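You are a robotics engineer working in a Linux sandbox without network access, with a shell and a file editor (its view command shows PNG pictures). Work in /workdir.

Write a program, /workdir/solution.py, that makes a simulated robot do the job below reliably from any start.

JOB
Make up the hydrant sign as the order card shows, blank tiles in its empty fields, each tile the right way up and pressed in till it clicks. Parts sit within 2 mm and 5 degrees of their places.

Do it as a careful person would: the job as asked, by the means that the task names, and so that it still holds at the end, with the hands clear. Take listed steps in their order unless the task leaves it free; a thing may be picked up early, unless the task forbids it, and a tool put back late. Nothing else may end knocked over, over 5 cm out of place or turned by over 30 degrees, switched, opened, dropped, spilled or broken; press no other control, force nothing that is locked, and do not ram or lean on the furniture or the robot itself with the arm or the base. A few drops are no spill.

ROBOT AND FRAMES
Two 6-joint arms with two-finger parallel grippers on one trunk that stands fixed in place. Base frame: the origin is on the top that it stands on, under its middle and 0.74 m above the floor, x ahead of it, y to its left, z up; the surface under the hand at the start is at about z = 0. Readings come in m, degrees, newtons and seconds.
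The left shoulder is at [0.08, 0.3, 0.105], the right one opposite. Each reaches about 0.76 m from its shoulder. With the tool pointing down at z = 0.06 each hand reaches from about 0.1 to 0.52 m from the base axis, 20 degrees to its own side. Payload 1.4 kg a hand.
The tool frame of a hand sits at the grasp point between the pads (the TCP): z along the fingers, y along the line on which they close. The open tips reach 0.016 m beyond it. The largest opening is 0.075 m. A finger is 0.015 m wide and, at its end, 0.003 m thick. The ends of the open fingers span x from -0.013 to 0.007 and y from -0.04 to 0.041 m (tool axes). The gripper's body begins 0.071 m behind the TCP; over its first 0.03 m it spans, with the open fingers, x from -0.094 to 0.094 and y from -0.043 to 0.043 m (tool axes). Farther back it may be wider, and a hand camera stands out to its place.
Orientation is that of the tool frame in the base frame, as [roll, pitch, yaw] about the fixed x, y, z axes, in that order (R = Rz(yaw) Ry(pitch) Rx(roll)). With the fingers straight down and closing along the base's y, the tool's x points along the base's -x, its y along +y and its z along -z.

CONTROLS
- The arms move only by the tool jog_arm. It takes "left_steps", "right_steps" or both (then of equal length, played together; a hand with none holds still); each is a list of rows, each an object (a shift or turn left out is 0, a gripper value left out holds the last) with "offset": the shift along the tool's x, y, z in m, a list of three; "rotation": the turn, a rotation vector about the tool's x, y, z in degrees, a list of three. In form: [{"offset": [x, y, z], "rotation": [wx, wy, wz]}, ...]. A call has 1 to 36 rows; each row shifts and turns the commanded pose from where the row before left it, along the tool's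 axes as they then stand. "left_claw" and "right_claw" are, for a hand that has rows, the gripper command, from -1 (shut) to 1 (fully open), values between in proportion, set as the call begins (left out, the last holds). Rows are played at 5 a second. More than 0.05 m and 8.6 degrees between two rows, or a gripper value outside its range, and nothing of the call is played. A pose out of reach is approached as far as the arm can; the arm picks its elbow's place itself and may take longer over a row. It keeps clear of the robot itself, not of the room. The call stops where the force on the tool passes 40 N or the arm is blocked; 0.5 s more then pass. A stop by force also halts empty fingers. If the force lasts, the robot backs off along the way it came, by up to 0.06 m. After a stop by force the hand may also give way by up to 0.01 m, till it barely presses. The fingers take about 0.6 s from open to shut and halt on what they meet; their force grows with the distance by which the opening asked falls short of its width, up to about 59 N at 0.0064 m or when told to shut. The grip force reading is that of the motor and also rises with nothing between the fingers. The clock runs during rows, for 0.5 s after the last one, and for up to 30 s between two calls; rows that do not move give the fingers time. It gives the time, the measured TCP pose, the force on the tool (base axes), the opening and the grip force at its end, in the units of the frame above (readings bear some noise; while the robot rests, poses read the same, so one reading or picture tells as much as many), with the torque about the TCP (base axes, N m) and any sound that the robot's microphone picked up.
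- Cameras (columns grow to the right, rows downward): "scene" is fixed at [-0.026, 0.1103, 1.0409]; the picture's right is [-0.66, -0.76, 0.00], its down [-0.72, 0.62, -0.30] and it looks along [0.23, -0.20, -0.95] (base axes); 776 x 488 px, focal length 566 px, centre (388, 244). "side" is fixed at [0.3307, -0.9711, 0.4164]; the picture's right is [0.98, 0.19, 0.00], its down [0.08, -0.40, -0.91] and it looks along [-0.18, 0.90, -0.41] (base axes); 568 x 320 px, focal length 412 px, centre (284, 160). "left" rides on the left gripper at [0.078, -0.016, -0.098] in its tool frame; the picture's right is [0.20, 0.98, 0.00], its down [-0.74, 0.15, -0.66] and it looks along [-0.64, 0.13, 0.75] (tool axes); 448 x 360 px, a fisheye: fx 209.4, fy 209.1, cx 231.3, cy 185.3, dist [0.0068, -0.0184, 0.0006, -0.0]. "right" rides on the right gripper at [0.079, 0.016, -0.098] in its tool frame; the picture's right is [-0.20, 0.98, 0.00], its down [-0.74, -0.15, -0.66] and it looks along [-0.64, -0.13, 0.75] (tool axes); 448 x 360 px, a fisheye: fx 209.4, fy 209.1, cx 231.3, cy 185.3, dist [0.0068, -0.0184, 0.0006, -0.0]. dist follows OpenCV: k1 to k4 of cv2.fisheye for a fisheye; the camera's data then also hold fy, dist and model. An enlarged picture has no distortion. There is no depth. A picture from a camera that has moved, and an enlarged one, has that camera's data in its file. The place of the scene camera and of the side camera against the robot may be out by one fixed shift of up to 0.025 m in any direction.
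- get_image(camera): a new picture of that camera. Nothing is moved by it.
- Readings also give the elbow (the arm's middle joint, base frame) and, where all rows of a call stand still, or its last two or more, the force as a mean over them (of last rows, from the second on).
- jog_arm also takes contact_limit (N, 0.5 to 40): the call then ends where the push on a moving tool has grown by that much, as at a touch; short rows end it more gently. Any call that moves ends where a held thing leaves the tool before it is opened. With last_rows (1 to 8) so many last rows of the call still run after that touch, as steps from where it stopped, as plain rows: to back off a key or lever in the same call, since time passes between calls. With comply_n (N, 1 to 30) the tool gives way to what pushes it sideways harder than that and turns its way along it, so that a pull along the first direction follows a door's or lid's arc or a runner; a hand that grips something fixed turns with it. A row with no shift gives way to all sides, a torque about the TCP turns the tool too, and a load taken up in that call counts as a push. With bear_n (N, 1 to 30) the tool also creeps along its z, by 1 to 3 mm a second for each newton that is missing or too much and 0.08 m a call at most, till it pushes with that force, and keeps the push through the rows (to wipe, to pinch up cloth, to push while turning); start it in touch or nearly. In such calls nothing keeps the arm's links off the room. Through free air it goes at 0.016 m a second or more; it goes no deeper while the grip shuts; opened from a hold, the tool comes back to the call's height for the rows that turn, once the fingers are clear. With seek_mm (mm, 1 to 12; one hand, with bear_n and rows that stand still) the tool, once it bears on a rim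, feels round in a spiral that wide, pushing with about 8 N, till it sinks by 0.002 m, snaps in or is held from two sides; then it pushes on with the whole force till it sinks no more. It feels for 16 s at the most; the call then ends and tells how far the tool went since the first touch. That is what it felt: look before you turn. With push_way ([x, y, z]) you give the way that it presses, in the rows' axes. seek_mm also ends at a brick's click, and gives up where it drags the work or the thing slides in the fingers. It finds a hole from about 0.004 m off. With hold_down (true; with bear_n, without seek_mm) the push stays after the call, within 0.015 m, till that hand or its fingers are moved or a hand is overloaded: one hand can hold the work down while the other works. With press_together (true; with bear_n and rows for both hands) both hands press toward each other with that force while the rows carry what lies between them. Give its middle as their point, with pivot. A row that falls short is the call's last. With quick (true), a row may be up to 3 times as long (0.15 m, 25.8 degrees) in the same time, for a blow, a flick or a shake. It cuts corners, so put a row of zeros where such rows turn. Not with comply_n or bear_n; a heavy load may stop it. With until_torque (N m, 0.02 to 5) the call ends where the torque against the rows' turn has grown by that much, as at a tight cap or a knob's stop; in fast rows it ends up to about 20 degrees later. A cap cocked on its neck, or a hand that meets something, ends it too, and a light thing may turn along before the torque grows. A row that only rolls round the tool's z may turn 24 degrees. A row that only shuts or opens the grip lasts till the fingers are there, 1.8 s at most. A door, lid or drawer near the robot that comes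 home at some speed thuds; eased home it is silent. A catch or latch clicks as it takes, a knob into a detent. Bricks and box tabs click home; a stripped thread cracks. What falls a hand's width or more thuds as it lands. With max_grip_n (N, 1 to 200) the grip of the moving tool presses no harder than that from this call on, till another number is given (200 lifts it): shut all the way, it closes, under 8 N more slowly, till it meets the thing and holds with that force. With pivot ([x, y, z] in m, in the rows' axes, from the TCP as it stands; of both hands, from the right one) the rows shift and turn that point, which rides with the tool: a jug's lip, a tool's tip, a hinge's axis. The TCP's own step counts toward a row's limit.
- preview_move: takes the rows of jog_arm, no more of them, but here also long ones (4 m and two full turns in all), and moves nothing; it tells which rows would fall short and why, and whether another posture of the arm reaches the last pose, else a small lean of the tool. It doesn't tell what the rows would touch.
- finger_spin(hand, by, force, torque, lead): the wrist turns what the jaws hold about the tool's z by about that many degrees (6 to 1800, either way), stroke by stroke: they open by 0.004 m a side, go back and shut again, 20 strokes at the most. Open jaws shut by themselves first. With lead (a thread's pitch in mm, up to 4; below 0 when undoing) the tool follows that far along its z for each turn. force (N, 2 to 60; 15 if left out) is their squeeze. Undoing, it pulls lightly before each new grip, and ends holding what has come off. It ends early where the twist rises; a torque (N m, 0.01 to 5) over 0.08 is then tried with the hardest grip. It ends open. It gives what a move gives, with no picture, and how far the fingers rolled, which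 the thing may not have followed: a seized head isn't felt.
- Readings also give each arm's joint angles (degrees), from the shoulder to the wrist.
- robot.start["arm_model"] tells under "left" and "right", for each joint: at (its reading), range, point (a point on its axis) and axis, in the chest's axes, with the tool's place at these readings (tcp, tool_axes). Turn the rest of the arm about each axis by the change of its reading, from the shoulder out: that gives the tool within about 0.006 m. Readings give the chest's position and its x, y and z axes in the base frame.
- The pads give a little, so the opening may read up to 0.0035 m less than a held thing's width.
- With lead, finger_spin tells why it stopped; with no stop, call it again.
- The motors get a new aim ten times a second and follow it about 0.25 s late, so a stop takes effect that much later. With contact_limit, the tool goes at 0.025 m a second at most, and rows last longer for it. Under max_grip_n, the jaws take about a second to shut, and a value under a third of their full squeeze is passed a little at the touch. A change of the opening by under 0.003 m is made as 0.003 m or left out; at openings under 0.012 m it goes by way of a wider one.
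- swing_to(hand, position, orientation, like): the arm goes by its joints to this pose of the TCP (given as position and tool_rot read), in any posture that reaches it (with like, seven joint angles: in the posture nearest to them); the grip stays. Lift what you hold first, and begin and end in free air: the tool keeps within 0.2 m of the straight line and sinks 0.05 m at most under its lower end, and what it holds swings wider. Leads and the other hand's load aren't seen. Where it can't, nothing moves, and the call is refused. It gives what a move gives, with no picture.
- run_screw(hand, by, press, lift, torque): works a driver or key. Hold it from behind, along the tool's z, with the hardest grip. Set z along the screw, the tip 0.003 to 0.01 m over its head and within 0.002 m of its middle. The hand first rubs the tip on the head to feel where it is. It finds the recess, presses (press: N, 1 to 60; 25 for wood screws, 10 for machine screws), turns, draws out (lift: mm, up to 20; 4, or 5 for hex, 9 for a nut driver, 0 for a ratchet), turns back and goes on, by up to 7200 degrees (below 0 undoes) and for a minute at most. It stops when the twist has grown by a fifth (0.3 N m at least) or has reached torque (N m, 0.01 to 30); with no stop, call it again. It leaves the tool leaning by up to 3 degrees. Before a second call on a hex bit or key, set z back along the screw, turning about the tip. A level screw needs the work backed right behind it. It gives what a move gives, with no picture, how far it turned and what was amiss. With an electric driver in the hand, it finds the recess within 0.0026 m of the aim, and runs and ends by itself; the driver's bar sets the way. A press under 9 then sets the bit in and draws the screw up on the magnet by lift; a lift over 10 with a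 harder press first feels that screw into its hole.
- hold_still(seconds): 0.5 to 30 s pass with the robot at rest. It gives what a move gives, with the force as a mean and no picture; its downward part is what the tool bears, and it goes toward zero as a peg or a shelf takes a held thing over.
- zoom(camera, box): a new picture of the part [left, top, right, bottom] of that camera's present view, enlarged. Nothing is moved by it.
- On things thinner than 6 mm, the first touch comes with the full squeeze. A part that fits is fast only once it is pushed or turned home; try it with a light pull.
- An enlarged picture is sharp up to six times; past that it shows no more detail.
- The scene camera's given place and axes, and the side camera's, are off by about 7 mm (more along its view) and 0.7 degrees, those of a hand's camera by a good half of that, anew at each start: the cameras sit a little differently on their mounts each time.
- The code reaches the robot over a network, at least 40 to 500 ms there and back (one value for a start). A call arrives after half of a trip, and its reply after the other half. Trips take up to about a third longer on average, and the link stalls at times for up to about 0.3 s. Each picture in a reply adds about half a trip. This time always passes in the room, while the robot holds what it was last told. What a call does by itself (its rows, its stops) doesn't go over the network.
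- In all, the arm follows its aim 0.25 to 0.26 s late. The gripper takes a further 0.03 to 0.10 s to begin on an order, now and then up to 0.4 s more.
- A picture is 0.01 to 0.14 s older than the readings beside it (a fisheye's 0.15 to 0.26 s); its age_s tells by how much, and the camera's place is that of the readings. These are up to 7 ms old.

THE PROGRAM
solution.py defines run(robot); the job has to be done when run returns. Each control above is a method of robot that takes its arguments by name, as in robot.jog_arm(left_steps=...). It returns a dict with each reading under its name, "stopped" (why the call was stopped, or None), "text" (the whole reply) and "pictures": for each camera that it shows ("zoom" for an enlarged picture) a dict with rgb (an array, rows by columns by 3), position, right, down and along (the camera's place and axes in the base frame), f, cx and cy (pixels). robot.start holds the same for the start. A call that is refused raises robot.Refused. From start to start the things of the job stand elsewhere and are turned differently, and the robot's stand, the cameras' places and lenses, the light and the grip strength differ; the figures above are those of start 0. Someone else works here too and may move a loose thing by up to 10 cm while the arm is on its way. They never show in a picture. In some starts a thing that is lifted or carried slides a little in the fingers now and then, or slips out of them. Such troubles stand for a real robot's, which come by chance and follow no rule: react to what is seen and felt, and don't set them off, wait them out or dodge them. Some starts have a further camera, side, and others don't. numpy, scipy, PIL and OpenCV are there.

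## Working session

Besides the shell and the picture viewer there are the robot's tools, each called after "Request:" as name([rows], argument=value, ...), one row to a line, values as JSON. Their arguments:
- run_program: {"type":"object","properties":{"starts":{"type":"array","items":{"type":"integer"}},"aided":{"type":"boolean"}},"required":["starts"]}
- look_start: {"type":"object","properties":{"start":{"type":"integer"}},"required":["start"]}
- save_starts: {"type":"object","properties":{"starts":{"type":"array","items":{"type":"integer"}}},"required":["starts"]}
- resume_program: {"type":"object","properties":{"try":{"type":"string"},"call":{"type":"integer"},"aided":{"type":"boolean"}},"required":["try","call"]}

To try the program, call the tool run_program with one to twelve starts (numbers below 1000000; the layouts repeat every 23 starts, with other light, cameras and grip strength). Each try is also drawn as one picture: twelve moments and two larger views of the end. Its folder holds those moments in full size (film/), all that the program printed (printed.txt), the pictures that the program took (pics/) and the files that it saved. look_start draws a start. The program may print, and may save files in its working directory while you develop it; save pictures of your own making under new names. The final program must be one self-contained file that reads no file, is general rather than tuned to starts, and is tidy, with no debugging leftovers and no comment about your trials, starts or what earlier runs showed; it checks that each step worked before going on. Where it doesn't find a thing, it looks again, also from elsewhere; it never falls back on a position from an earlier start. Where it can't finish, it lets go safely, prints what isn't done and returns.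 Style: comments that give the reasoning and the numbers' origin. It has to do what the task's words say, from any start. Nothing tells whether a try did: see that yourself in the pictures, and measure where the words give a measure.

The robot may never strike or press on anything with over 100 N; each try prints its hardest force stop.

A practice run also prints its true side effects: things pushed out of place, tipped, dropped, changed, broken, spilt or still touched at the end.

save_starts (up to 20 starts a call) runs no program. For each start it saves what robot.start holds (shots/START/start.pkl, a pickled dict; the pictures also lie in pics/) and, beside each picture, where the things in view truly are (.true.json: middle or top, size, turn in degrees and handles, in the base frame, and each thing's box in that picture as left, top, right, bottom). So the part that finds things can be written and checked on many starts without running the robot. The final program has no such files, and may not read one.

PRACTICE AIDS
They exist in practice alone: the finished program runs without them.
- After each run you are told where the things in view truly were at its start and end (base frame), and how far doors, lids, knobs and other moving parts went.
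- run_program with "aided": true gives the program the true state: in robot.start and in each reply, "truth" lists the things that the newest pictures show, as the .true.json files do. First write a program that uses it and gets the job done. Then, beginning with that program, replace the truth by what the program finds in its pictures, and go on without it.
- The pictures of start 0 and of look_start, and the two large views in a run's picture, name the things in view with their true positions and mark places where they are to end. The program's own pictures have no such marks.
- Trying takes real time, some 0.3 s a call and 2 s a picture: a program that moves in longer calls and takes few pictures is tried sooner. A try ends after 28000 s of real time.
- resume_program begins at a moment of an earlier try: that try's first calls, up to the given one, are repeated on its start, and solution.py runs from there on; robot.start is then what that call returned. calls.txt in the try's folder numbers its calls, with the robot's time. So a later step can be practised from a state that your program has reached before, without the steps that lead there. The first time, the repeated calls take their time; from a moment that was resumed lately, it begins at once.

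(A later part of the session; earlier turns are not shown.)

```bash
cd /workdir; cat src/40_job.py
```

```text
# ---------------------------------------------------------------------------
# The job
# ---------------------------------------------------------------------------
FOLDED = np.array([0.0, 0.0, 100.0, 80.0, 90.0, 0.0])  # hand down, 0.25 m from the shoulder and 0.15 m up
ASIDE = np.r_[-70.0, FOLDED[1:]]  # the same, swung outward: clear of the scene camera's sight of the sign
PARKED = np.array([-120.0, 10.0, 95.0, 75.0, 90.0, 0.0])  # outward and back, clear of the scene camera's sight

GRIP = 4.7  # the fingertips over a held tile's foot: they clear the sign by 1.8 mm when it lies in its recess
TRAVEL = 28.0  # the fingertips over the sign on the way: a held tile, a set one, 10 mm of sag and 8 to spare
DIP = 1 / 14  # mm a degree: so far the corner of a leaning finger's rounded end sinks below its middle
POISED = 2 * THICK  # the last descent to a tile starts so high that every joint breaks loose from its friction
FINGER_GAP = 5.5  # between an open finger and its tile: 2.5 mm of the hand's error and 3 of the gripper's step
BACK = 3.5  # a tile dips in so far from the recess's walls: the hand is placed to 2 mm, and sways on the way down
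ASTRAY = 30.0  # a tile farther than this from where it is expected has been moved: the cameras err by less
REFUSALS = 20  # so many grips the robot may refuse before a tile counts as out of reach


def pointing_down(x, y, tips, yaw):
    """The tool with its fingertips at a height and its camera toward a yaw."""
    return level(x, y, tips + TIPS, yaw) @ POINT_DOWN


class Grip:
    """A way to hold a tile, with the camera toward a yaw in the tile's frame.

    Close to the robot's body the hand has to come askew, and leaning away from its camera's side.
    """

    def __init__(self, size, yaw, skew=0, lean=0):
        self.yaw, self.plain = yaw, yaw % 180 == skew == 0 and abs(lean) < 15
        self.width = size[0] if yaw % 180 else size[1]
        # The fingers are 15 mm wide; askew, they meet the tile with their edges.
        self.widest = (self.width + 15 * abs(np.sin(np.radians(skew)))) / np.cos(np.radians(skew))
        self.opening = self.widest + 2 * (FINGER_GAP if self.plain else FINGER_GAP + 2)
        hand = shift(z=abs(lean) * DIP) @ pose(turn_by((0, -lean, 0))) @ pointing_down(0, 0, 0, 0)
        # Only a tile that goes into its recess needs the fingertips at an exact height over its foot.
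        height, self.leeway = (GRIP, 1.2) if self.plain else (2.8, 2.0)
        self.tool = level(0, 0, height - THICK, yaw + skew) @ hand
        self.squaring = level(0, 0, 0, -skew)  # undoes the turn that the shutting fingers give the tile


class Roll(Grip):
    """A grip by a tile's ends, to swing it toward the camera's side so far that it falls on to its next face."""

    def __init__(self, size, yaw):
        self.size, across = size, min(size[:2])
        # Two fifths of the way from its tipping point to a quarter turn. That is 78 degrees at most: just what
        # the table leaves between the rack behind the fingers (26) and the camera before them (52).
        self.angle = 36 + 0.6 * np.degrees(np.arctan2(across, height_of(size)))
        super().__init__(size, yaw, 0, self.angle / 3)
        # Held near the edge that comes up, the tile lifts the camera farther off the table.
        self.tool = pose(place=turn_by((0, 0, yaw))[:, 0] * (3.5 - across / 2)) @ self.tool

    def swung(self, place):
        """The pose of the tile when it is swung over a place, 6 mm high: the leaning hand droops by up to 10."""
        swung = place @ pose(turn_by(self.angle * turn_by((0, 0, self.yaw))[:, 1]))
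        return shift(z=TABLE + 6 - carry(swung, box_corners(self.size))[:, 2].min()) @ swung


class Rake:
    """The shut fingertips over a point of the table: rolled, and leaning so that they point toward the arm's foot."""

    opening = 0.0

    def __init__(self, height, outward, roll, lean):
        hand = level(0, 0, height + abs(lean) * DIP, heading(outward))
        self.tool = hand @ pose(turn_by((0, lean, 0))) @ pointing_down(0, 0, 0, 180 + roll)


def grips_for(size):
    """All grips, the plainest first. Too far askew, the fingers would miss the ends of a long tile."""
    ways = product((0, 15, -15, 28, -28, 38, -38, 47, -47), (0, 15, -22, 25), (0, 180, 90, 270))
    return [Grip(size, yaw, skew, lean) for skew, lean, yaw in ways
            if abs(skew) <= 25 * (size[1] / size[0]) ** (1 if yaw % 180 else -1)]


def seat(field):
    """The pose of a field's tile when it is home."""
    return shift(*FIELDS[field][:2], PROUD)


def touching(field, other):
    """Whether only a rib lies between two fields: their middles are then 27.4 mm apart at most, else 37 or more."""
    return {field, other} <= set(range(len(FIELDS))) and norm(np.subtract(FIELDS[field][:2], FIELDS[other][:2])) < 30


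def tipped(field, way, back, depth, share=1.0):
    """A tile with its corner toward `way` lowest, `back` short of the recess's corner and `depth` in it.

    With the whole `share` of the tilt each side rises by 2.2 mm, so only that corner is below the rim.
    """
    x, y, size = FIELDS[field]
    corner = np.r_[way * size / 2, -THICK]
    slopes = np.degrees(2.2 / np.array(size)) * way * share
    tilt = turn_by((-slopes[1], slopes[0], 0))
    return pose(tilt, np.r_[(x, y) + corner[:2] - way * back, -depth] - tilt @ corner)


def pointing_at(place, target):
    """The tool at a place with its fingers toward a target and its camera above them."""
    way = np.subtract(target, place)
    lean = np.degrees(np.arccos(-way[2] / norm(way)))
    return level(*place, heading(way) + 180) @ POINT_DOWN @ pose(turn_by((0, -lean, 0)))


class Job:
    """What is known of the table, and all that is done on it."""

    def __init__(self, robot):
        self.robot = robot
        self.arms = [Arm(robot, name) for name in ("left", "right")]
        self.working = None  # the arm that is out of its parking place
        self.scene = self.scene_view = None  # the scene camera's whole picture, and its view of the sign
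        self.base = self.card = None  # the poses of the robot's base and of the card
        self.order = None  # for each field, the ink that the card shows in it
        self.before = None  # the scene camera's picture of the holder when all was last in order there
        self.loose = []  # the tiles on the table
        self.patches = []  # what is white on the table but fits no tile
        self.filled = set()  # the fields that hold their tile
        self.carried = None  # the tile in the working hand, its pose in the tool's frame, and the grip
        self.last = None  # the tile that was last taken up and has not been set
        self.lost = []  # where tiles have slipped from the fingers
        self.fetched = []  # the tiles on the holder that a hand has gone for
        self.swung = None  # the pose in which a tile was last let go to roll it over
        self.strokes = 0  # how often a hand has raked
        self.reached = {}  # for each field and lean of the hand, the ways in which the arms get there
        self.failed = []  # the arms and tool poses that did not work out

    # -- keeping clear --
    def blocks(self):
        """The holder, the sign and the tiles in it, each as the pose of its top and its size."""
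        tiles = [(seat(field), FIELDS[field][2]) for field in self.filled]
        return [(shift(z=top), size) for size, top in STAND] + tiles

    def heights(self, points):
        """How high the table, the holder or the sign is under some points."""
        heights = np.full(len(points), TABLE)
        hollows = [(shift(x, y, -RECESS), np.add(size, PLAY))
                   for field, (x, y, size) in enumerate(FIELDS) if field not in self.filled]
        for top, size in self.blocks() + hollows:
            heights[rectangle_distance(points - top[:3, 3], size) < 0] = top[2, 3]
        return heights

    def clearance(self, arm, angles, opening, tiles=()):
        """The least distance in mm of the hand from the card, the sign, the mast, the other arm and the given tiles.

        The gripper's body and the camera are boxes round their given places. The wrist's joints are balls and
        the mast and the other arm's shoulder are posts, each a little wider than the pictures show it.
        """
        tool = arm.tool(angles)
        body = [(x, y, z) for x in (-94, 0) for y in (-52, 0, 52) for z in (-75, -115)]
        camera = [(x, y, z) for x in (70, 98) for y in (-30, 30) for z in (-85, -120)]
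        points = carry(tool, np.r_[finger_points(opening, -1), finger_points(opening, 1), body, camera])
        wrist = carry(inverse(arm.sign), arm.chain(angles + arm.offsets)[2][3:])
        radii = np.r_[np.zeros(len(points)), 50, 50, 40]
        points = np.r_[points, wrist]
        plates = [(self.base @ shift(*other.points[0, :2], FOOT_PLATE[1]), FOOT_PLATE[0]) for other in self.arms]
        gaps = []
        for top, size in self.blocks() + plates + [(tile.place, tile.size) for tile in tiles]:
            local = carry(inverse(top), points)
            gaps.append(np.maximum(rectangle_distance(local, size), local[:, 2]))
        posts = [(self.base[:2, 3], 35)] + [(other.foot()[:2], 70) for other in self.arms if other is not arm]
        gaps += [np.linalg.norm(points[:, :2] - middle, axis=1) - radius for middle, radius in posts]
        if self.card is not None:  # the card with its stand fills all that lies behind its board
            left, right, bottom, top = CARD_BOARD
            x, y, z = carry(inverse(self.card), points).T
            gaps.append(np.max([z, left - x, x - right, y - top], axis=0) - 6)
        return float((np.min(gaps, axis=0) - radii).min())

    def sweep(self, arm, start, end):
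        """From one posture to another by the joints, but with the fingertips' height changing evenly."""
        heights = [arm.tool(angles)[2, 3] for angles in (start, end)]
        count = int(np.max(np.abs(end - start) / (5, 5, 6, 6, 6, 7))) + 1
        path = []
        for share in np.arange(1, count + 1) / count:
            angles = start + share * (end - start)
            tool = arm.tool(angles)
            levelled = arm.solve(shift(z=np.interp(share, (0, 1), heights) - tool[2, 3]) @ tool, margin=0)
            path.append(angles if levelled is None else levelled)
        return path

    def route(self, arm, goal, opening):
        """A way to a posture over all that lies on the table, round the card, the mast and the arm's own foot.

        Ever wider detours are tried till one leaves 12 mm, twice a known arm's error, or nearly as much as its ends do.
        """
        def stop(angles):
            tool = arm.lifted(arm.tool(angles))
            return arm.reach(arm.outward(tool, max(-drawn_in, room - arm.radius(tool))))

        tool = arm.tool(arm.aim)
        lift = arm.straight(tool, arm.lifted(tool), 10) if tool[2, 3] < TRAVEL + TIPS - 5 else [arm.aim]
        width = max(arm.opening(), opening or 0)
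        ample = min(12, self.clearance(arm, lift[-1], width) - 3, self.clearance(arm, goal, width) - 3)
        best, way = ample - 9, None  # if no way is ample, the widest does that leaves a quarter of that room
        for room, swivel, drawn_in in product((ELBOW_ROOM, CRAMPED), (0, -15, 15, -35), (0, 40, 80, 130, 200)):
            with suppress(Trouble):
                first, last, detour = stop(lift[-1]), stop(goal), np.r_[swivel, np.zeros(5)]
                stops = [lift[-1], first, first + detour, last + detour, last, goal]
                path = [angles for start, end in zip(stops, stops[1:]) if norm(end - start) > 0.5
                        for angles in self.sweep(arm, start, end)]
                least = min((self.clearance(arm, angles, width) for angles in path), default=ample)
                if least > best:
                    best, way = least, lift + path
            if best >= ample:
                break
        if way is None:
            raise Trouble(f"no clear way for the {arm.name} arm")
        return way

    def travel(self, arm, goal, opening=None):
        """Go to a posture along a clear way."""
        self.call_up(arm)
        if not arm.play(self.route(arm, goal, opening), opening):
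            if arm.radius(arm.tool()) < CRAMPED:  # get out of the corner, or the next way ends there too
                arm.play([arm.reach(arm.outward(arm.tool(), 15))] * 2)
            raise Trouble(f"the {arm.name} arm was stopped on its way")
        arm.swing(goal)

    def call_up(self, arm):
        """Only one arm is over the table at a time, so the two never meet."""
        if self.working is not arm:
            self.park()
            arm.swing(ASIDE)
            self.working = arm

    def park(self):
        arm = self.working
        if arm is not None:
            self.travel(arm, ASIDE)
            arm.swing(PARKED)
            self.working = None

    # -- the sign, the card and the tiles from afar --
    def scene_part(self, box):
        return Picture(self.robot.zoom(camera="scene", box=box)["pictures"]["zoom"])

    def scene_zoom(self, view, points):
        return self.scene_part(self.scene.box_round(view, points))

    def find_sign(self):
        """Find the sign with the scene camera or else with a hand's. It lies flat, and the card stands."""
        def flat_signs(picture):
            return [picture.camera @ view for view in framed_fields(picture) if tilt_of(picture.camera @ view) < 15]

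        self.scene = Picture(self.robot.get_image(camera="scene")["pictures"]["scene"])
        signs = flat_signs(self.scene)
        for arm, swivel in product(self.arms, (25, 55)):
            if not signs:
                for angles in (ASIDE, FOLDED, np.r_[swivel, 0, 100, 50, 90, 0]):  # the fingers 30 degrees forward
                    arm.swing(angles)
                signs = flat_signs(arm.look(arm.TABLE_BOX)[0])
                signs = [level(*sign[:2, 3], SIGN_HEIGHT, yaw_of(sign)) for sign in signs]
                for angles in (FOLDED, ASIDE, PARKED):
                    arm.swing(angles)
        if not signs:
            raise Trouble("the sign is not to be seen")
        guess = inverse(self.scene.camera) @ signs[0]
        picture = self.scene_zoom(guess, box_corners(np.add(SIGN, 40)))
        self.scene_view, agreement = search_sign(picture, [guess @ level(0, 0, 0, yaw) for yaw in (0, -4, 4)])
        if agreement < 0.6:  # most of the edges are rims of the recesses
            raise Trouble("the sign does not have the expected fields")
        sign = self.scene.camera @ self.scene_view
        dbg('sign', agreement, untwist(sign), untwist(signs[0]))  #DBG
        for arm in self.arms:
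            # The camera's place is out by some centimetres, but the sign's height is known.
            arm.sign = level(*sign[:2, 3], SIGN_HEIGHT, yaw_of(sign))
        self.find_base()

    def find_base(self):
        """The robot's base frame, from where the two arms find their feet."""
        found, given = np.array([arm.foot() for arm in self.arms]), np.array([arm.points[0] for arm in self.arms])
        yaw = heading(found[0] - found[1]) - heading(given[0] - given[1])
        self.base = level(*found.mean(0), yaw) @ shift(*-given.mean(0))

    def glance(self):
        """A picture of the holder with nothing in the way."""
        self.park()
        picture = self.scene_zoom(self.scene_view, box_corners(np.add(HOLDER, 90)))
        overlay('glance', picture)  #DBG
        return picture

    def read_card(self, picture, world, enlarge):
        """Take the order from a picture that shows the card's whole frame. Returns whether it does.

        `enlarge` gives a picture of some points of a view. Each field gets its own, since thin print fades in a
        coarse one; 40 mm round it make about the sixfold enlargement that the cameras have detail for.
        """
        for view in framed_fields(picture):
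            if tilt_of(inverse(world) @ view) < 25:  # the sign itself
                continue
            close = enlarge(view, box_corners(SIGN)[:4])
            view, agreement = fit_edges(close, view, lambda eye: PRINT_EDGES, (5, 3, 2), np.full(6, 100.0))
            dbg('card', agreement); overlay('card', close, (view, PRINT_EDGES))  #DBG
            if agreement > 0.9:  # nothing of it is hidden
                fields = [(view @ shift(x, y), size) for x, y, size in FIELDS]
                self.order = [read_ink(enlarge(field, box_corners(np.add(size, 80))), field, size)
                              for field, size in fields]
                # The card's drawing is larger than the sign, so it is farther off than it seems.
                self.card = inverse(world) @ pose(view[:3, :3], CARD_SCALE * view[:3, 3])
                dbg('card at', untwist(self.card))  #DBG
                return True
        return False

    def find_card(self):
        """Read the card with the scene camera or, where that does not see all of it, with a hand's."""
        self.park()
        if self.read_card(self.scene, self.scene_view, self.scene_zoom):
            return
        for aside in (0, -100, 100):
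            for arm in sorted(self.arms, key=lambda arm: abs(arm.foot()[0])):
                # From above the sign's near edge, with the fingers pointing at where a card behind it stands.
                angles = arm.solve(pointing_at((np.clip(arm.foot()[0], -80, 80), -70, 230), (aside, 240, 150)))
                if angles is None:
                    continue
                self.travel(arm, FOLDED)
                arm.swing(angles)
                arm.wait(1)
                picture, _, world = arm.look(arm.CARD_BOX)
                overlay('cardwide', picture)  #DBG
                found = self.read_card(picture, world, lambda *part: arm.look(arm.lens.box_round(*part))[0])
                arm.swing(FOLDED)
                if found:
                    return
        raise Trouble("the order card is not to be seen whole")

    def survey(self):
        """Find the loose tiles with the scene camera, in nine enlarged pictures that overlap by over a tile."""
        self.park()
        tiles, self.patches = [], []
        size = np.array([self.scene.width, self.scene.height])
        for corner in [(x, y) for x in (0, 0.3, 0.6) for y in (0, 0.3, 0.6)]:
            box = np.r_[size * corner, size * np.add(corner, 0.4)].astype(int)
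            ground = self.scene.on_plane(self.scene_view @ shift(z=TABLE), box[[0, 1, 2, 1, 2, 3, 0, 3]].reshape(4, 2))
            reach = carry(self.base, [(0, -750, 0), (620, 750, 0)])  # what either hand can get to
            low = np.maximum(ground[:, :2].min(0), reach[:, :2].min(0))
            high = np.minimum(ground[:, :2].max(0), reach[:, :2].max(0))
            if (high - low).min() < 60:
                continue
            picture = self.scene_part(box.tolist())
            found, patches = find_tiles(picture, self.scene_view, (low + high) / 2, 2 * ((high - low) // 2),
                                        picture.cover(self.standing(self.scene_view) + self.links(self.scene_view)))
            overlay('survey', picture, *[(self.scene_view @ t.place, tile_edges(t.size)) for t in found])  #DBG
            tiles += found
            self.patches += patches
        # Of a tile that still lies where it did, what a close look told is kept.
        self.loose = [old for old in self.loose if (old.visited or old.face_down) and any(map(old.lies_as, tiles))]
        self.note(tiles, NARROW[0])
        dbg('survey', [(t.size, t.place[:2, 3].round(), round(t.agreement, 2)) for t in self.patches + [t for t in self.loose if t.upset()]])  #DBG

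    def note(self, tiles, apart):
        """Add those tiles to the loose ones that lie so far apart from them. Returns the new ones."""
        known = len(self.loose)
        for tile in sorted(tiles, key=lambda tile: -tile.agreement):
            if all(tile.distance(other) > apart for other in self.loose):
                self.loose.append(tile)
        return self.loose[known:]

    def inspect(self, tiles):
        """While any tile is missing, read the print of these from close by."""
        for tile in tiles:
            if self.missing() and not tile.visited:
                for grip, arm in product(grips_for(tile.size), self.by_turn()):
                    if self.can_grip(arm, tile, tile.place, grip, -4) and self.rehearse(arm, tile.place, grip):
                        dbg('INSPECT', arm.name, tile.size, untwist(tile.place))  #DBG
                        with suppress(Trouble):
                            self.behold(arm, tile, grip)
                        break

    def search(self):
        """Look for missing tiles with the hands' cameras: among those with an unclear print, then everywhere."""
        self.inspect([tile for tile in self.loose if self.unclear(tile)])
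        # Five ways out from each arm's foot, and the hand 0.18 and 0.33 m out: the pictures overlap.
        for arm, swivel, bend in product(self.by_turn(), (-75, -40, -5, 30, 65), ((22, 74, 82), (-15, 110, 85))):
            angles = np.r_[swivel, bend, FOLDED[4:]]
            if self.missing() and self.clearance(arm, angles, OPENING) > 20:
                self.travel(arm, angles, OPENING)
                arm.wait(1)
                picture, _, world = arm.look(arm.TABLE_BOX)
                middle = picture.on_plane(world @ shift(z=TABLE), [(picture.width / 2, picture.height / 2)])[0]
                hidden = picture.cover(arm.fingers() + self.standing(world), 4)
                found, _ = find_tiles(picture, world, middle, (440, 440), hidden)
                overlay('search', picture, *[(world @ t.place, tile_edges(t.size)) for t in found])  #DBG
                self.inspect(self.note(found, ASTRAY))
        self.inspect(self.loose)

    def standing(self, world, sign=np.add(WHITE, 12)):
        """The sign and the card as bodies in a picture: their white is no tile.

        From afar only the sign's white counts, and 6 mm round it, or a tile beside the holder would seem cut off.
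        """
        bodies = [(world, box_corners((*sign, PROUD), PROUD))]
        if self.card is not None:
            left, right, bottom, top = CARD_BOARD
            bodies.append((world @ self.card, np.array([(x, y, 0) for x in (left, right) for y in (bottom, top)])))
        return bodies

    def links(self, world):
        """The upper arms and forearms, some 70 mm thick, as bodies in a picture: they are white as well."""
        cube = np.array(list(product((-36, 36), repeat=3)))
        joints = [(world @ inverse(arm.sign), arm.chain(arm.aim + arm.offsets)[2]) for arm in self.arms]
        return [(view, np.r_[points[k] + cube, points[k + 1] + cube]) for view, points in joints for k in (1, 2)]

    def fields_for(self, tile):
        """The fields that a tile belongs in, each with the turn that sets it the right way up."""
        if tile.doubts >= 2 or tile.upset():
            return []
        distances = {(field, turn): ink_distance(self.order[field], ink)
                     for field in range(len(FIELDS)) if FIELDS[field][2] == tile.size
                     for turn, ink in ((0, tile.ink), (180, tile.ink[::-1, ::-1].copy()))}
        limit = min(min(distances.values()) + 0.05, SAME_INK)  # a 1 upside down is only 0.1 from an upright one
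        fits = [fit for fit, distance in distances.items() if distance < limit]
        # H and 0 read the same upside down, but like all characters they are printed 0.1 mm above the middle.
        return [(field, turn) for field, turn in fits
                if (field, 180 - turn) not in fits or tile.rise * (90 - turn) >= 0]

    def unclear(self, tile):
        """Whether it is open what a tile is."""
        return tile.doubts >= 2 or not (tile.upset() or self.fields_for(tile))

    # -- getting to know an arm --
    def viewpoints(self, arm):
        """Tool poses over the sign and, for an arm that does not reach it, some that look at it from afar.

        They differ in roll, reach and height, so that each joint's offset shows in a way of its own.
        """
        side = np.sign(arm.foot()[0])
        outward = 90 - 90 * side  # a camera at this yaw is on the arm's own side
        for x, y, tips, turn in ((30, -10, 55, 45), (30, -10, 45, 90), (60, 40, 30, 0), (-10, 40, 30, 0),
                                 (-60, -50, 30, 0), (60, -50, 30, 0), (20, -20, 35, -35), (30, 0, 30, 130),
                                 (80, 0, 30, 45), (50, -30, 30, 20)):
            yield pointing_down(side * x, y, tips, outward - side * turn)
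        for out, height, spin in ((420, 110, 0), (470, 70, 30), (470, 70, -30), (350, 120, 0), (500, 60, 0),
                                  (420, 80, 40), (420, 80, -40)):
            place = np.r_[arm.foot()[:2] * (1 - out / norm(arm.foot()[:2])), height]
            # The camera sees between the fingertips at 32 degrees to the fingers.
            yield pointing_at(place, (0, 0, 0)) @ level(0, 0, 0, spin) @ pose(turn_by((0, 32, 0)))

    def sight(self, arm, angles):
        """Look at the empty sign from a posture and learn from it. Returns the picture."""
        self.travel(arm, angles, OPENING)
        arm.wait(1)
        picture, angles, view = arm.look(arm.WIDE_BOX)
        agreement = 0.0
        if arm.sightings:
            view, agreement = fit_edges(picture, view, sign_edges(), (12, 6, 3, 2), np.full(6, 100.0),
                                        picture.cover(arm.fingers(), 10))
        if agreement < 0.7:  # most of the given 6 degrees of error are in the wrist's pitch
            view, agreement = search_sign(picture, [
                inverse(arm.tool(angles + (0, 0, 0, pitch, 0, 0)) @ arm.mount) @ level(0, 0, z, yaw)
                for pitch in (-6, -3, 0, 3, 6) for z in (-8, 0, 8) for yaw in (-3, 0, 3)])
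        dbg(arm.name, 'sight', agreement, angles); overlay('cal', picture, (view, sign_edges()))  #DBG
        if agreement > 0.7:
            arm.sightings.append((angles, view))
            arm.calibrate()
        return picture

    def acquaint(self, arm):
        """Find where hand and camera truly are. Three views fix the 15 unknowns; six leave as many to check them."""
        pictures = []
        for tool in self.viewpoints(arm):
            angles = arm.solve(tool)
            if len(arm.sightings) < 6 and angles is not None and self.clearance(arm, angles, OPENING) >= 12:
                with suppress(Trouble):  # there are more viewpoints than are needed
                    pictures.append(self.sight(arm, angles))
        if len(arm.sightings) >= 3:
            arm.tips = pictures[0], self.find_tips(arm, pictures)
            arm.calibrate()
            keep('tips_' + arm.name, (pictures[0].__dict__, np.max([p.rgb[..., 0] for p in pictures], axis=0).astype(np.float32), arm.tips[1], arm.mount, arm.given_mount))  #DBG

    def find_tips(self, arm, pictures):
        """The pixels of the open fingers' front corners.

        A recess or the T behind a fingertip looks like a part of it. So the hand moves about till each
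        has been seen twice against a light ground: the outline then no longer depends on how it is taken.
        """
        middle = arm.tool(arm.aim)
        for count in range(20):
            # In red, all of the sign is lighter than the fingers.
            second, brightest = np.sort([picture.rgb[..., 0] for picture in pictures], axis=0)[-2:].astype(np.float32)
            takes = (brightest, 0.5), (brightest, 0.35), (brightest, 0.65), (second, 0.5)
            corners, bare = zip(*(find_tip_corners(pictures[0], image, arm.mount, shade) for image, shade in takes))
            dbg('tips', len(pictures), np.ptp(corners, axis=0).ravel(), corners[0].ravel(), bare)  #DBG
            if bare[0] and np.ptp(corners, axis=0).max() < 2:
                break
            # Steps of the golden angle along a spiral spread the places evenly, from half a recess's length on.
            angles = arm.solve(pose(place=turn_by((0, 0, 137.5 * count))[:, 0] * (20 + 1.5 * count)) @ middle)
            if angles is not None and self.clearance(arm, angles, OPENING) > 12:
                arm.play([angles] * 2)
                pictures.append(arm.look(arm.WIDE_BOX)[0])
        return corners[0]

    def prepare(self):
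        """Find the sign, read the card, get to know the arms, and find a tile for every field."""
        for arm in self.arms:
            arm.swing(FOLDED)
            arm.swing(ASIDE)
            arm.swing(PARKED)
        self.find_sign()
        self.find_card()
        for arm in self.arms:
            self.acquaint(arm)
        self.find_base()
        self.find_card()  # a hand that is not yet known misplaces it by some centimetres
        self.survey()
        self.before = self.glance()
        dbg('loose', len(self.loose), self.missing())  #DBG
        self.search()
```

```bash
cd /workdir; cat src/60_plan.py; cat dev/xprep.py; cat dev/xall.py
```

```text
    # -- what to do next --
    def open_fields(self):
        """The fields that may be filled now.

        A tile needs room on one side to slide in, and the fingers are wider than a narrow tile: so the
        narrow fields come before their neighbours, and no empty field is left between two tiles.
        """
        def may_wait(other, field):
            beyond = 2 * other - field
            hemmed = touching(other, beyond) and (beyond in self.filled or FIELDS[beyond][2] == NARROW)
            return FIELDS[other][2] != NARROW and not hemmed

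        return [field for field in range(len(FIELDS)) if field not in self.filled and all(
            may_wait(other, field) for other in {field - 1, field + 1} - self.filled if touching(field, other))]

    def missing(self):
        """The empty fields for which no tile has been found."""
        fits = np.zeros((len(self.loose), len(FIELDS)))
        for row, tile in enumerate(self.loose):
            fits[row] = [tile.upset() and size == tile.kind() for _, _, size in FIELDS]  # its print does not show
            fits[row, [field for field, _ in self.fields_for(tile)]] = 1
        fits[:, list(self.filled)] = 0
        served = {field for row, field in zip(*linear_sum_assignment(-fits)) if fits[row, field]}
        return set(range(len(FIELDS))) - self.filled - served

    def has_failed(self, arm, tool):
        """Whether a pose has failed before, as nearly as two looks at one tile agree: 8 mm and 6 degrees."""
        return any(other is arm and norm(tried[:2, 3] - tool[:2, 3]) < 8 and norm(turn_of(inverse(tried) @ tool)) < 6
                   for other, tried in self.failed)

    def can_grip(self, arm, tile, place, grip, room):
        """Whether an arm gets its open fingers round a tile at a place with that much room to spare."""
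        tool = place @ grip.tool
        if self.has_failed(arm, tool):
            return False
        # No part of the hand comes low farther than 200 mm from its fingers.
        others = [other for other in self.loose if other is not tile and norm(other.place[:2, 3] - place[:2, 3]) < 200]
        return all(angles is not None and self.clearance(arm, angles, grip.opening, others) > room
                   for angles in (arm.solve(stop, 3) for stop in (tool, arm.lifted(tool))))

    def approaches(self, field):
        """How far the hand has to lean at a field, and the arms, yaws and corners with which a tile now gets in.

        It has to come from a side with no tile. Upright, the wrist may not bend far enough for the far fields. There
        must be room for the hover above the recess, and for an arm that reaches 12 mm less far than its motors tell.
        """
        def reaches(arm, yaw, way, lean):
            grip = Grip(FIELDS[field][2], yaw, 0, lean)
            tools = (tipped(field, np.array(way), 0, 0, share) @ grip.tool for share in (0, 1))
            return all(arm.solve(shift(z=10) @ arm.outward(tool, 12), 4) is not None for tool in tools)

        known = [arm for arm in self.arms if len(arm.sightings) >= 3]
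        sides = [side for side in (1, -1) if not (touching(field, field - side) and field - side in self.filled)]
        for lean in (0, 6, -6, 12, -12):
            if (field, lean) not in self.reached:
                ways = product(known, (0, 180), product((1, -1), repeat=2))
                self.reached[field, lean] = [(arm.name, yaw, way) for arm, yaw, way in ways
                                             if reaches(arm, yaw, way, lean)]
            ways = [(name, yaw, way) for name, yaw, way in self.reached[field, lean] if way[0] in sides]
            if ways:
                return lean, ways
        return 0, []

    def grip_for(self, field, yaw):
        return Grip(FIELDS[field][2], yaw, 0, self.approaches(field)[0])

    def corners_for(self, arm, field, yaw):
        """The corners of a recess into which an arm can slide a tile."""
        return [np.array(way) for *how, way in self.approaches(field)[1] if how == [arm.name, yaw]]

    def can_set(self, arm, field, yaw):
        tool = seat(field) @ self.grip_for(field, yaw).tool
        return self.corners_for(arm, field, yaw) and not self.has_failed(arm, tool)

    def ways_in(self, tile, place, fits, room):
        """How a tile at a place can be taken straight to one of the fields: arm, grip, field and turn."""
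        for arm, yaw, (field, turn) in product(self.by_turn(), (0, 180), fits):
            grip = self.grip_for(field, yaw)
            if self.can_set(arm, field, (yaw + turn) % 360) and self.can_grip(arm, tile, place, grip, room):
                yield arm, grip, field, turn

    def by_turn(self):
        """The arms, the working one first: changing over takes as long as a move."""
        return sorted(self.arms, key=lambda arm: arm is not self.working)

    def nearest_arms(self, tile):
        return sorted(self.arms, key=lambda arm: arm.radius(tile.place))

    def free_places(self, tile, near):
        """Places on the table where a tile would lie well apart from all else, the nearest first.

        They lie within the given reach of a hand that points down. Between two tiles' middles, 62 mm leave room
        for an open finger whichever way they are turned.
        """
        spots = carry(self.base, [(x, y, 0) for x in range(150, 460, 20) for y in range(-460, 461, 20)])[:, :2]
        free = rectangle_distance(spots, HOLDER) > 40
        for other in self.loose:
            free &= (other is tile) | (np.linalg.norm(spots - other.place[:2, 3], axis=1) > 62)
        for arm in self.arms:
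            free &= np.linalg.norm(spots - arm.foot()[:2], axis=1) > ELBOW_ROOM
        return sorted(spots[free], key=lambda spot: norm(spot - near[:2]))

    def relay(self, arm, tile, room, takers, will_do):
        """A move that lays a tile where it will do for one of the takers, even if it comes to lie 10 degrees off.

        Beyond 470 mm from its foot no arm points its hand down.
        """
        grips = (grip for grip in grips_for(tile.size) if self.can_grip(arm, tile, tile.place, grip, room))
        grips = list(islice(grips, 4))
        for spot in self.free_places(tile, tile.place[:3, 3]) if grips and takers else []:
            if norm(spot - arm.foot()[:2]) > 470 or min(norm(spot - other.foot()[:2]) for other in takers) > 470:
                continue
            for turn in (0, 180, 45, -45, 135, -135, 90, -90):
                place = lying(tile.size, level(*spot, 0, turn))
                grip = next((grip for grip in grips if self.can_grip(arm, tile, place @ grip.squaring, grip, 8)), None)
                if grip and all(will_do(place @ level(0, 0, 0, off)) for off in (0, -10, 10)):
                    return arm, tile, grip, place
        return None

    def due(self):
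        """The tiles for the open fields, each with its fields and turns."""
        now = self.open_fields()
        due = [(tile, [fit for fit in self.fields_for(tile) if fit[0] in now]) for tile in self.loose]
        return [(tile, fits) for tile, fits in due if fits]

    def plan(self):
        """The next move: arm, tile, grip, and a field with the tile's turn or else a place.

        Tiles with 3 mm of room round the fingers go first, and so make room for the others. In the end a
        finger may brush a neighbour, which only slides.
        """
        due = [(tile, fits) for tile, fits in self.due() if tile.refusals < REFUSALS]
        for room in (3, 1, -1):
            ways = [(tile, fits, list(self.ways_in(tile, tile.place, fits, room))) for tile, fits in due]
            direct = {field for _, _, options in ways for _, _, field, _ in options}
            for arm in self.by_turn():
                for tile, _, options in ways:
                    for other, grip, field, turn in options:
                        if other is arm:
                            return arm, tile, grip, (field, turn)
                for tile, fits, options in ways:
                    if not (options or direct.issuperset(field for field, _ in fits)):
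                        move = self.plan_relay(arm, tile, fits, room)
                        if move:
                            return move
        # Rolling needs much room, so it waits till few tiles are left.
        return next(filter(None, (self.plan_roll(tile) for tile in self.loose
                                  if tile.upset() and tile.doubts < 2 and tile.refusals < REFUSALS)), None)

    def plan_relay(self, arm, tile, fits, room):
        """A move that lays a tile where an arm can take it to one of its fields, with 8 mm for this arm's error."""
        setters = [other for other in self.arms
                   if any(self.can_set(other, field, yaw) for field, _ in fits for yaw in (0, 180))]
        return self.relay(arm, tile, room, setters, lambda place: any(self.ways_in(tile, place, fits, 8)))

    def rolls(self, tile, place, room):
        """The arms and grips that can roll a tile at a place. One just stood up has to go on the same way round."""
        onward = tile.size in EDGEWISE and self.swung is not None and norm((place - self.swung)[:2, 3]) < ASTRAY
        for arm, yaw in product(self.nearest_arms(tile), (90, 270) if tile.size == NUMBER else (0, 180)):
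            grip = Roll(tile.size, yaw)
            backward = onward and (place @ level(0, 0, 0, yaw))[:3, 0] @ self.swung[:3, 2] < 0
            if not backward and self.can_grip(arm, tile, place, grip, room):
                yield arm, grip

    def plan_roll(self, tile):
        """A move that rolls a tile on by a quarter turn, or else one that lays it where that can be done."""
        onward = Roll(on_edge(tile.kind()), 0)
        for arm, grip in self.rolls(tile, tile.place, 1):
            # With its camera toward the arm's foot the swung hand points outward, which the wrist does easily.
            for aside, spot in product((0, 30, -30, 60, -60, 90, -90), self.free_places(tile, tile.place[:3, 3])[:150]):
                inward = arm.foot()[:2] - spot
                place = level(*spot, 0, heading(inward) + aside)
                swung = grip.swung(lying(tile.size, place @ level(0, 0, 0, -grip.yaw)))
                if norm(inward) > ELBOW_ROOM + 50 and self.can_grip(arm, tile, swung, grip, 8) and (
                        tile.size in EDGEWISE or self.can_grip(arm, tile, lying(onward.size, place), onward, 8)):
                    return arm, tile, grip, swung
        return next(filter(None, (self.relay(arm, tile, 1, [arm], lambda place: any(self.rolls(tile, place, 8)))
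                                  for arm in self.nearest_arms(tile))), None)

    def rehearse(self, arm, place, grip):
        """Ask the robot whether the hand gets down to a pose, also if friction leaves it 3 mm nearer the shoulder."""
        self.call_up(arm)
        if not self.carried and abs(arm.opening() - grip.opening) > 5:  # it reckons with the fingers as they stand
            arm.wait(3, grip.opening)
        tool = place @ grip.tool
        with suppress(Trouble):
            descent = [arm.reach(arm.lifted(arm.outward(tool, -3), by)) for by in (None, POISED, THICK, 0)]
            if arm.allows(self.route(arm, arm.reach(arm.lifted(tool)), grip.opening), descent):
                return True
        self.failed.append((arm, tool))
        return False

    def step(self, arm, tile, grip, goal):
        """Make one move of the plan. Returns False if the robot will not go that way."""
        to_field = isinstance(goal, tuple)
        dbg('PLAN', arm.name, tile.size, untwist(tile.place), grip.yaw, untwist(grip.tool @ POINT_DOWN)[3:], goal if to_field else untwist(goal))  #DBG
        if not self.rehearse(arm, tile.place, grip):
            dbg('refused')  #DBG
            tile.refusals += 1
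            return False
        fits, expected = self.fields_for(tile), tile.place
        with self.trying(arm, tile.place @ grip.tool):
            place = self.behold(arm, tile, grip)
        same_print = goal in self.fields_for(tile) if to_field else self.fields_for(tile) == fits
        if tile.place is not expected or not same_print:
            tile.doubts += 0.5  # from close by it lies elsewhere, is another tile, or is the other way up
            return True
        if arm.radius(place) < CRAMPED and not self.rehearse(arm, place, grip):
            dbg('too near')  #DBG
            tile.place = lying(tile.size, place)
            return True
        if not (to_field or self.rehearse(arm, goal @ grip.squaring, grip)):  # only now from where the tile starts
            dbg('goal refused')  #DBG
            tile.refusals += 1
            return False
        with self.trying(arm, tile.place @ grip.tool):
            held = self.settle(arm, tile, place, grip)
            if to_field and goal not in self.fields_for(tile):  # the closest look shows it the other way up
                dbg('OTHER WAY UP', tile.rise)  #DBG
                arm.play(arm.straight(arm.tool(), arm.lifted(arm.tool()), 8))
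                return True
            self.take(arm, tile, held, grip)
        if not to_field:
            with self.trying(arm, goal @ grip.squaring @ grip.tool):
                self.bring(arm, goal)
                self.put(arm, goal)
            self.last = None
            if isinstance(grip, Roll):  # how it has fallen remains to be seen
                self.swung = goal
                self.loose.remove(tile)
            return True
        field, turn = goal
        arm.heard = ""
        with self.trying(arm, seat(field) @ level(0, 0, 0, turn) @ grip.tool):
            self.press(arm, field, self.insert(arm, field, turn))
        self.last, self.before = None, self.glance()
        checkpoint(self, f'set{len(self.filled)}')  #DBG
        return True

    @contextmanager
    def trying(self, arm, tool):
        """If this goes wrong, other ways are tried before this one again."""
        self.failed.append((arm, tool))
        yield
        self.failed.pop()

    # -- when something has gone wrong --
    def lay_down(self):
        """Lay whatever is in the hand on the nearest free place; if the hand gets to none, right below."""
        arm = self.working
        if arm is not None and self.carried and not self.holding(arm):
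            self.lost.append(arm.tool()[:2, 3])
        elif arm is not None and self.carried:
            tile, held, grip = self.carried
            spots = self.free_places(tile, (arm.tool() @ held)[:3, 3])
            places = (lying(tile.size, level(*spot, 0, turn)) for spot in spots for turn in (0, 180, 90, -90))
            with suppress(Trouble, StopIteration):
                places = islice((place for place in places if self.can_grip(arm, tile, place, grip, 8)), REFUSALS)
                place = next(place for place in places if self.rehearse(arm, place, grip))
                self.bring(arm, place @ inverse(grip.squaring))
            here = arm.tool() @ held
            ground = self.heights(carry(here, box_corners(tile.size))).max()
            self.put(arm, shift(z=ground - TABLE) @ lying(tile.size, here))
        self.carried = None

    def fetch(self, stray):
        """Take a tile off the holder. White on white the hand's camera is no help, but here the arms are best known."""
        grips = grips_for(stray.size)
        for room, grip, arm in product((3, 1, -1, -4), grips, self.nearest_arms(stray)):
            if self.can_grip(arm, stray, stray.place, grip, room) and self.rehearse(arm, stray.place, grip):
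                break
        else:
            self.failed.clear()
            raise Trouble("a tile lies on the holder where no hand gets at it")
        tool = stray.place @ grip.tool
        dbg('FETCH', arm.name, room, grip.yaw, untwist(grip.tool @ POINT_DOWN)[3:])  #DBG
        self.fetched.append(stray)
        with self.trying(arm, tool):
            self.travel(arm, arm.reach(arm.lifted(tool, TRAVEL)), grip.opening)
            arm.creep(arm.reach(tool))
            dbg('down', untwist(inverse(tool) @ arm.tool()))  #DBG
            self.take(arm, stray, inverse(grip.tool), grip)
        self.lay_down()

    def clear_holder(self):
        """Take the last tile off the holder, if it lies there."""
        if self.last is None:
            return
        picture = self.glance()
        flat, edgewise = (find_stray(self.before, picture, self.scene_view, size, self.heights)
                          for size in (self.last.kind(), on_edge(self.last.kind())))
        stray = edgewise if edgewise.agreement > flat.agreement + 0.1 else flat  # on edge is the rarer
        stray.face_down = self.last.face_down
        dbg('strays', flat.agreement, edgewise.agreement)  #DBG
        dbg('STRAY', stray.agreement, untwist(stray.place), self.missing()); overlay('stray', picture, (self.scene_view @ stray.place, tile_edges(stray.size)))  #DBG
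        on_table = carry(stray.place, box_corners(stray.size))[:, 2].max() < TABLE + height_of(stray.size) + 1
        missed = any(FIELDS[field][2] == stray.kind() for field in self.missing())
        others = [tile for tile in self.loose if tile.distance(stray) > 15]  # it may be listed, at the wrong height
        # A tile gives over 0.8 of an outline, one beside the holder up to 0.65, and shadows under 0.45.
        shows = stray.agreement > 0.6 if missed else stray.agreement > 0.75 and others != self.loose
        if shows and not on_table and sum(map(stray.lies_as, self.fetched)) < 3:  # or else it is a trick of the light
            self.loose = others
            self.fetch(stray)
            self.survey()

    def suspect(self, known):
        """A blank too many, while a printed tile is missing, is that tile's back: the one where none lay before."""
        for size in {FIELDS[field][2] for field in self.missing()}:
            blanks = [tile for tile in self.loose
                      if tile.size == size and tile.blank() and not tile.upset() and tile.doubts < 1]
            if len(blanks) > len({field for tile in blanks for field, _ in self.fields_for(tile)} - self.filled):
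                max(blanks, key=lambda tile: min(map(tile.distance, known), default=0)).face_down = True
                dbg('SUSPECT', [t.place[:2, 3] for t in self.loose if t.face_down])  #DBG

    def recover(self):
        """Lay down what is in the hand and find all tiles anew."""
        self.lay_down()
        known = list(self.loose)
        self.survey()
        for look in (self.clear_holder, self.search):
            look()
            self.suspect(known)

    def loosen(self):
        """Rake out a tile that no grip takes, or rake apart two that lie on each other. Returns whether a hand did.

        A falling tile bounces and slides, but not beyond 150 mm.
        """
        stuck = [tile for tile, _ in self.due()] + [tile for tile in self.loose if tile.upset()]
        strokes = [(tile, THICK / 2) for tile in stuck  # unless it is on a free place already, which are 20 mm apart
                   if norm(self.free_places(tile, tile.place[:3, 3])[0] - tile.place[:2, 3]) > 20]
        if self.missing():
            height = THICK + 3 - 3 * (self.strokes % 3)  # the first stroke passes over flat tiles, the next go lower
            heaps = [tile for tile in self.loose if self.unclear(tile)] + self.patches
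            strokes += [(heap, height) for heap in heaps
                        if any(norm(heap.place[:2, 3] - spot) < 150 for spot in self.lost)]
        return any(self.rake(*stroke) for stroke in strokes)

    def make_up(self):
        """Fill the fields. Four moves a tile, and a mishap with every one, are more than a good run needs."""
        moves, troubles, unsure = 0, 0, False
        while len(self.filled) < len(FIELDS):
            try:
                if unsure:
                    self.recover()
                    if not (self.plan() or self.loosen()):
                        self.forgive()
                        troubles += 3  # starting afresh is worth only a few tries
                move = self.plan()
                if move is None:
                    raise Trouble("no tile for an open field is in reach")
                unsure = False
                moves += 1 if self.step(*move) else 1 / REFUSALS
            except Exception:  # a refused call, or a fit that breaks down on an odd picture, is a mishap like any other
                dbg('TROUBLE', traceback.format_exc().splitlines()[-1] if 'Trouble' in traceback.format_exc().splitlines()[-1] else traceback.format_exc()); checkpoint(self, 'trouble')  #DBG
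                troubles, unsure = troubles + 1, True
                if troubles > 20:
                    raise
            if moves > 4 * len(FIELDS):
                raise Trouble("the tiles are moved about without getting any further")

    def forgive(self):
        """With no other way left, try again what has failed before, and read the tiles afresh."""
        self.failed.clear()
        self.fetched.clear()
        for tile in self.loose:
            tile.doubts, tile.refusals, tile.visited = 0, 0, False

    def finish(self):
        """Leave the hands empty and clear of the work, and tell what is not as the card shows."""
        for chore in (self.lay_down, self.lay_down, self.park, self.park):  # again, in case the move was stopped
            with suppress(Trouble, self.robot.Refused):
                chore()
        if self.carried or self.working:
            print("Not done: a hand could not be emptied and drawn back.")
        wrong = set(range(len(FIELDS))) - self.filled
        if self.before is not None:
            picture = self.scene_zoom(self.scene_view, box_corners(SIGN))
            for field in self.filled:
                ink = read_ink(picture, self.scene_view @ seat(field), FIELDS[field][2])
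                dbg('final', field, ink_distance(self.order[field], ink))  #DBG
                if ink_distance(self.order[field], ink) > SAME_INK:
                    wrong.add(field)
        if wrong:
            numbers = ", ".join(str(field + 1) for field in sorted(wrong))
            print(f"Not done: these fields, counted in reading order, are not as the card shows: {numbers}.")
        else:
            print("Done: every tile has snapped in, and the sign reads as the card does.")


def run(robot):
    job = Job(robot)
    try:
        job.prepare()
        checkpoint(job, 'prep'); dbg('loose', len(job.loose), job.missing())  #DBG
        job.make_up()
    except Exception as trouble:  # whatever it is, the hands must still let go and clear the work
        dbg('Error', traceback.format_exc())  #DBG
        print(f"Stopped: {trouble}.")
    job.finish()
    dbg('FILLED', len(job.filled))  #DBG
def main(robot):
    job=Job(robot); job.prepare(); checkpoint(job,'prep'); dbg('loose',len(job.loose),job.missing()); job.park()
def run(robot): harness(robot,main)
main=run
def run(robot): harness(robot,main)
```

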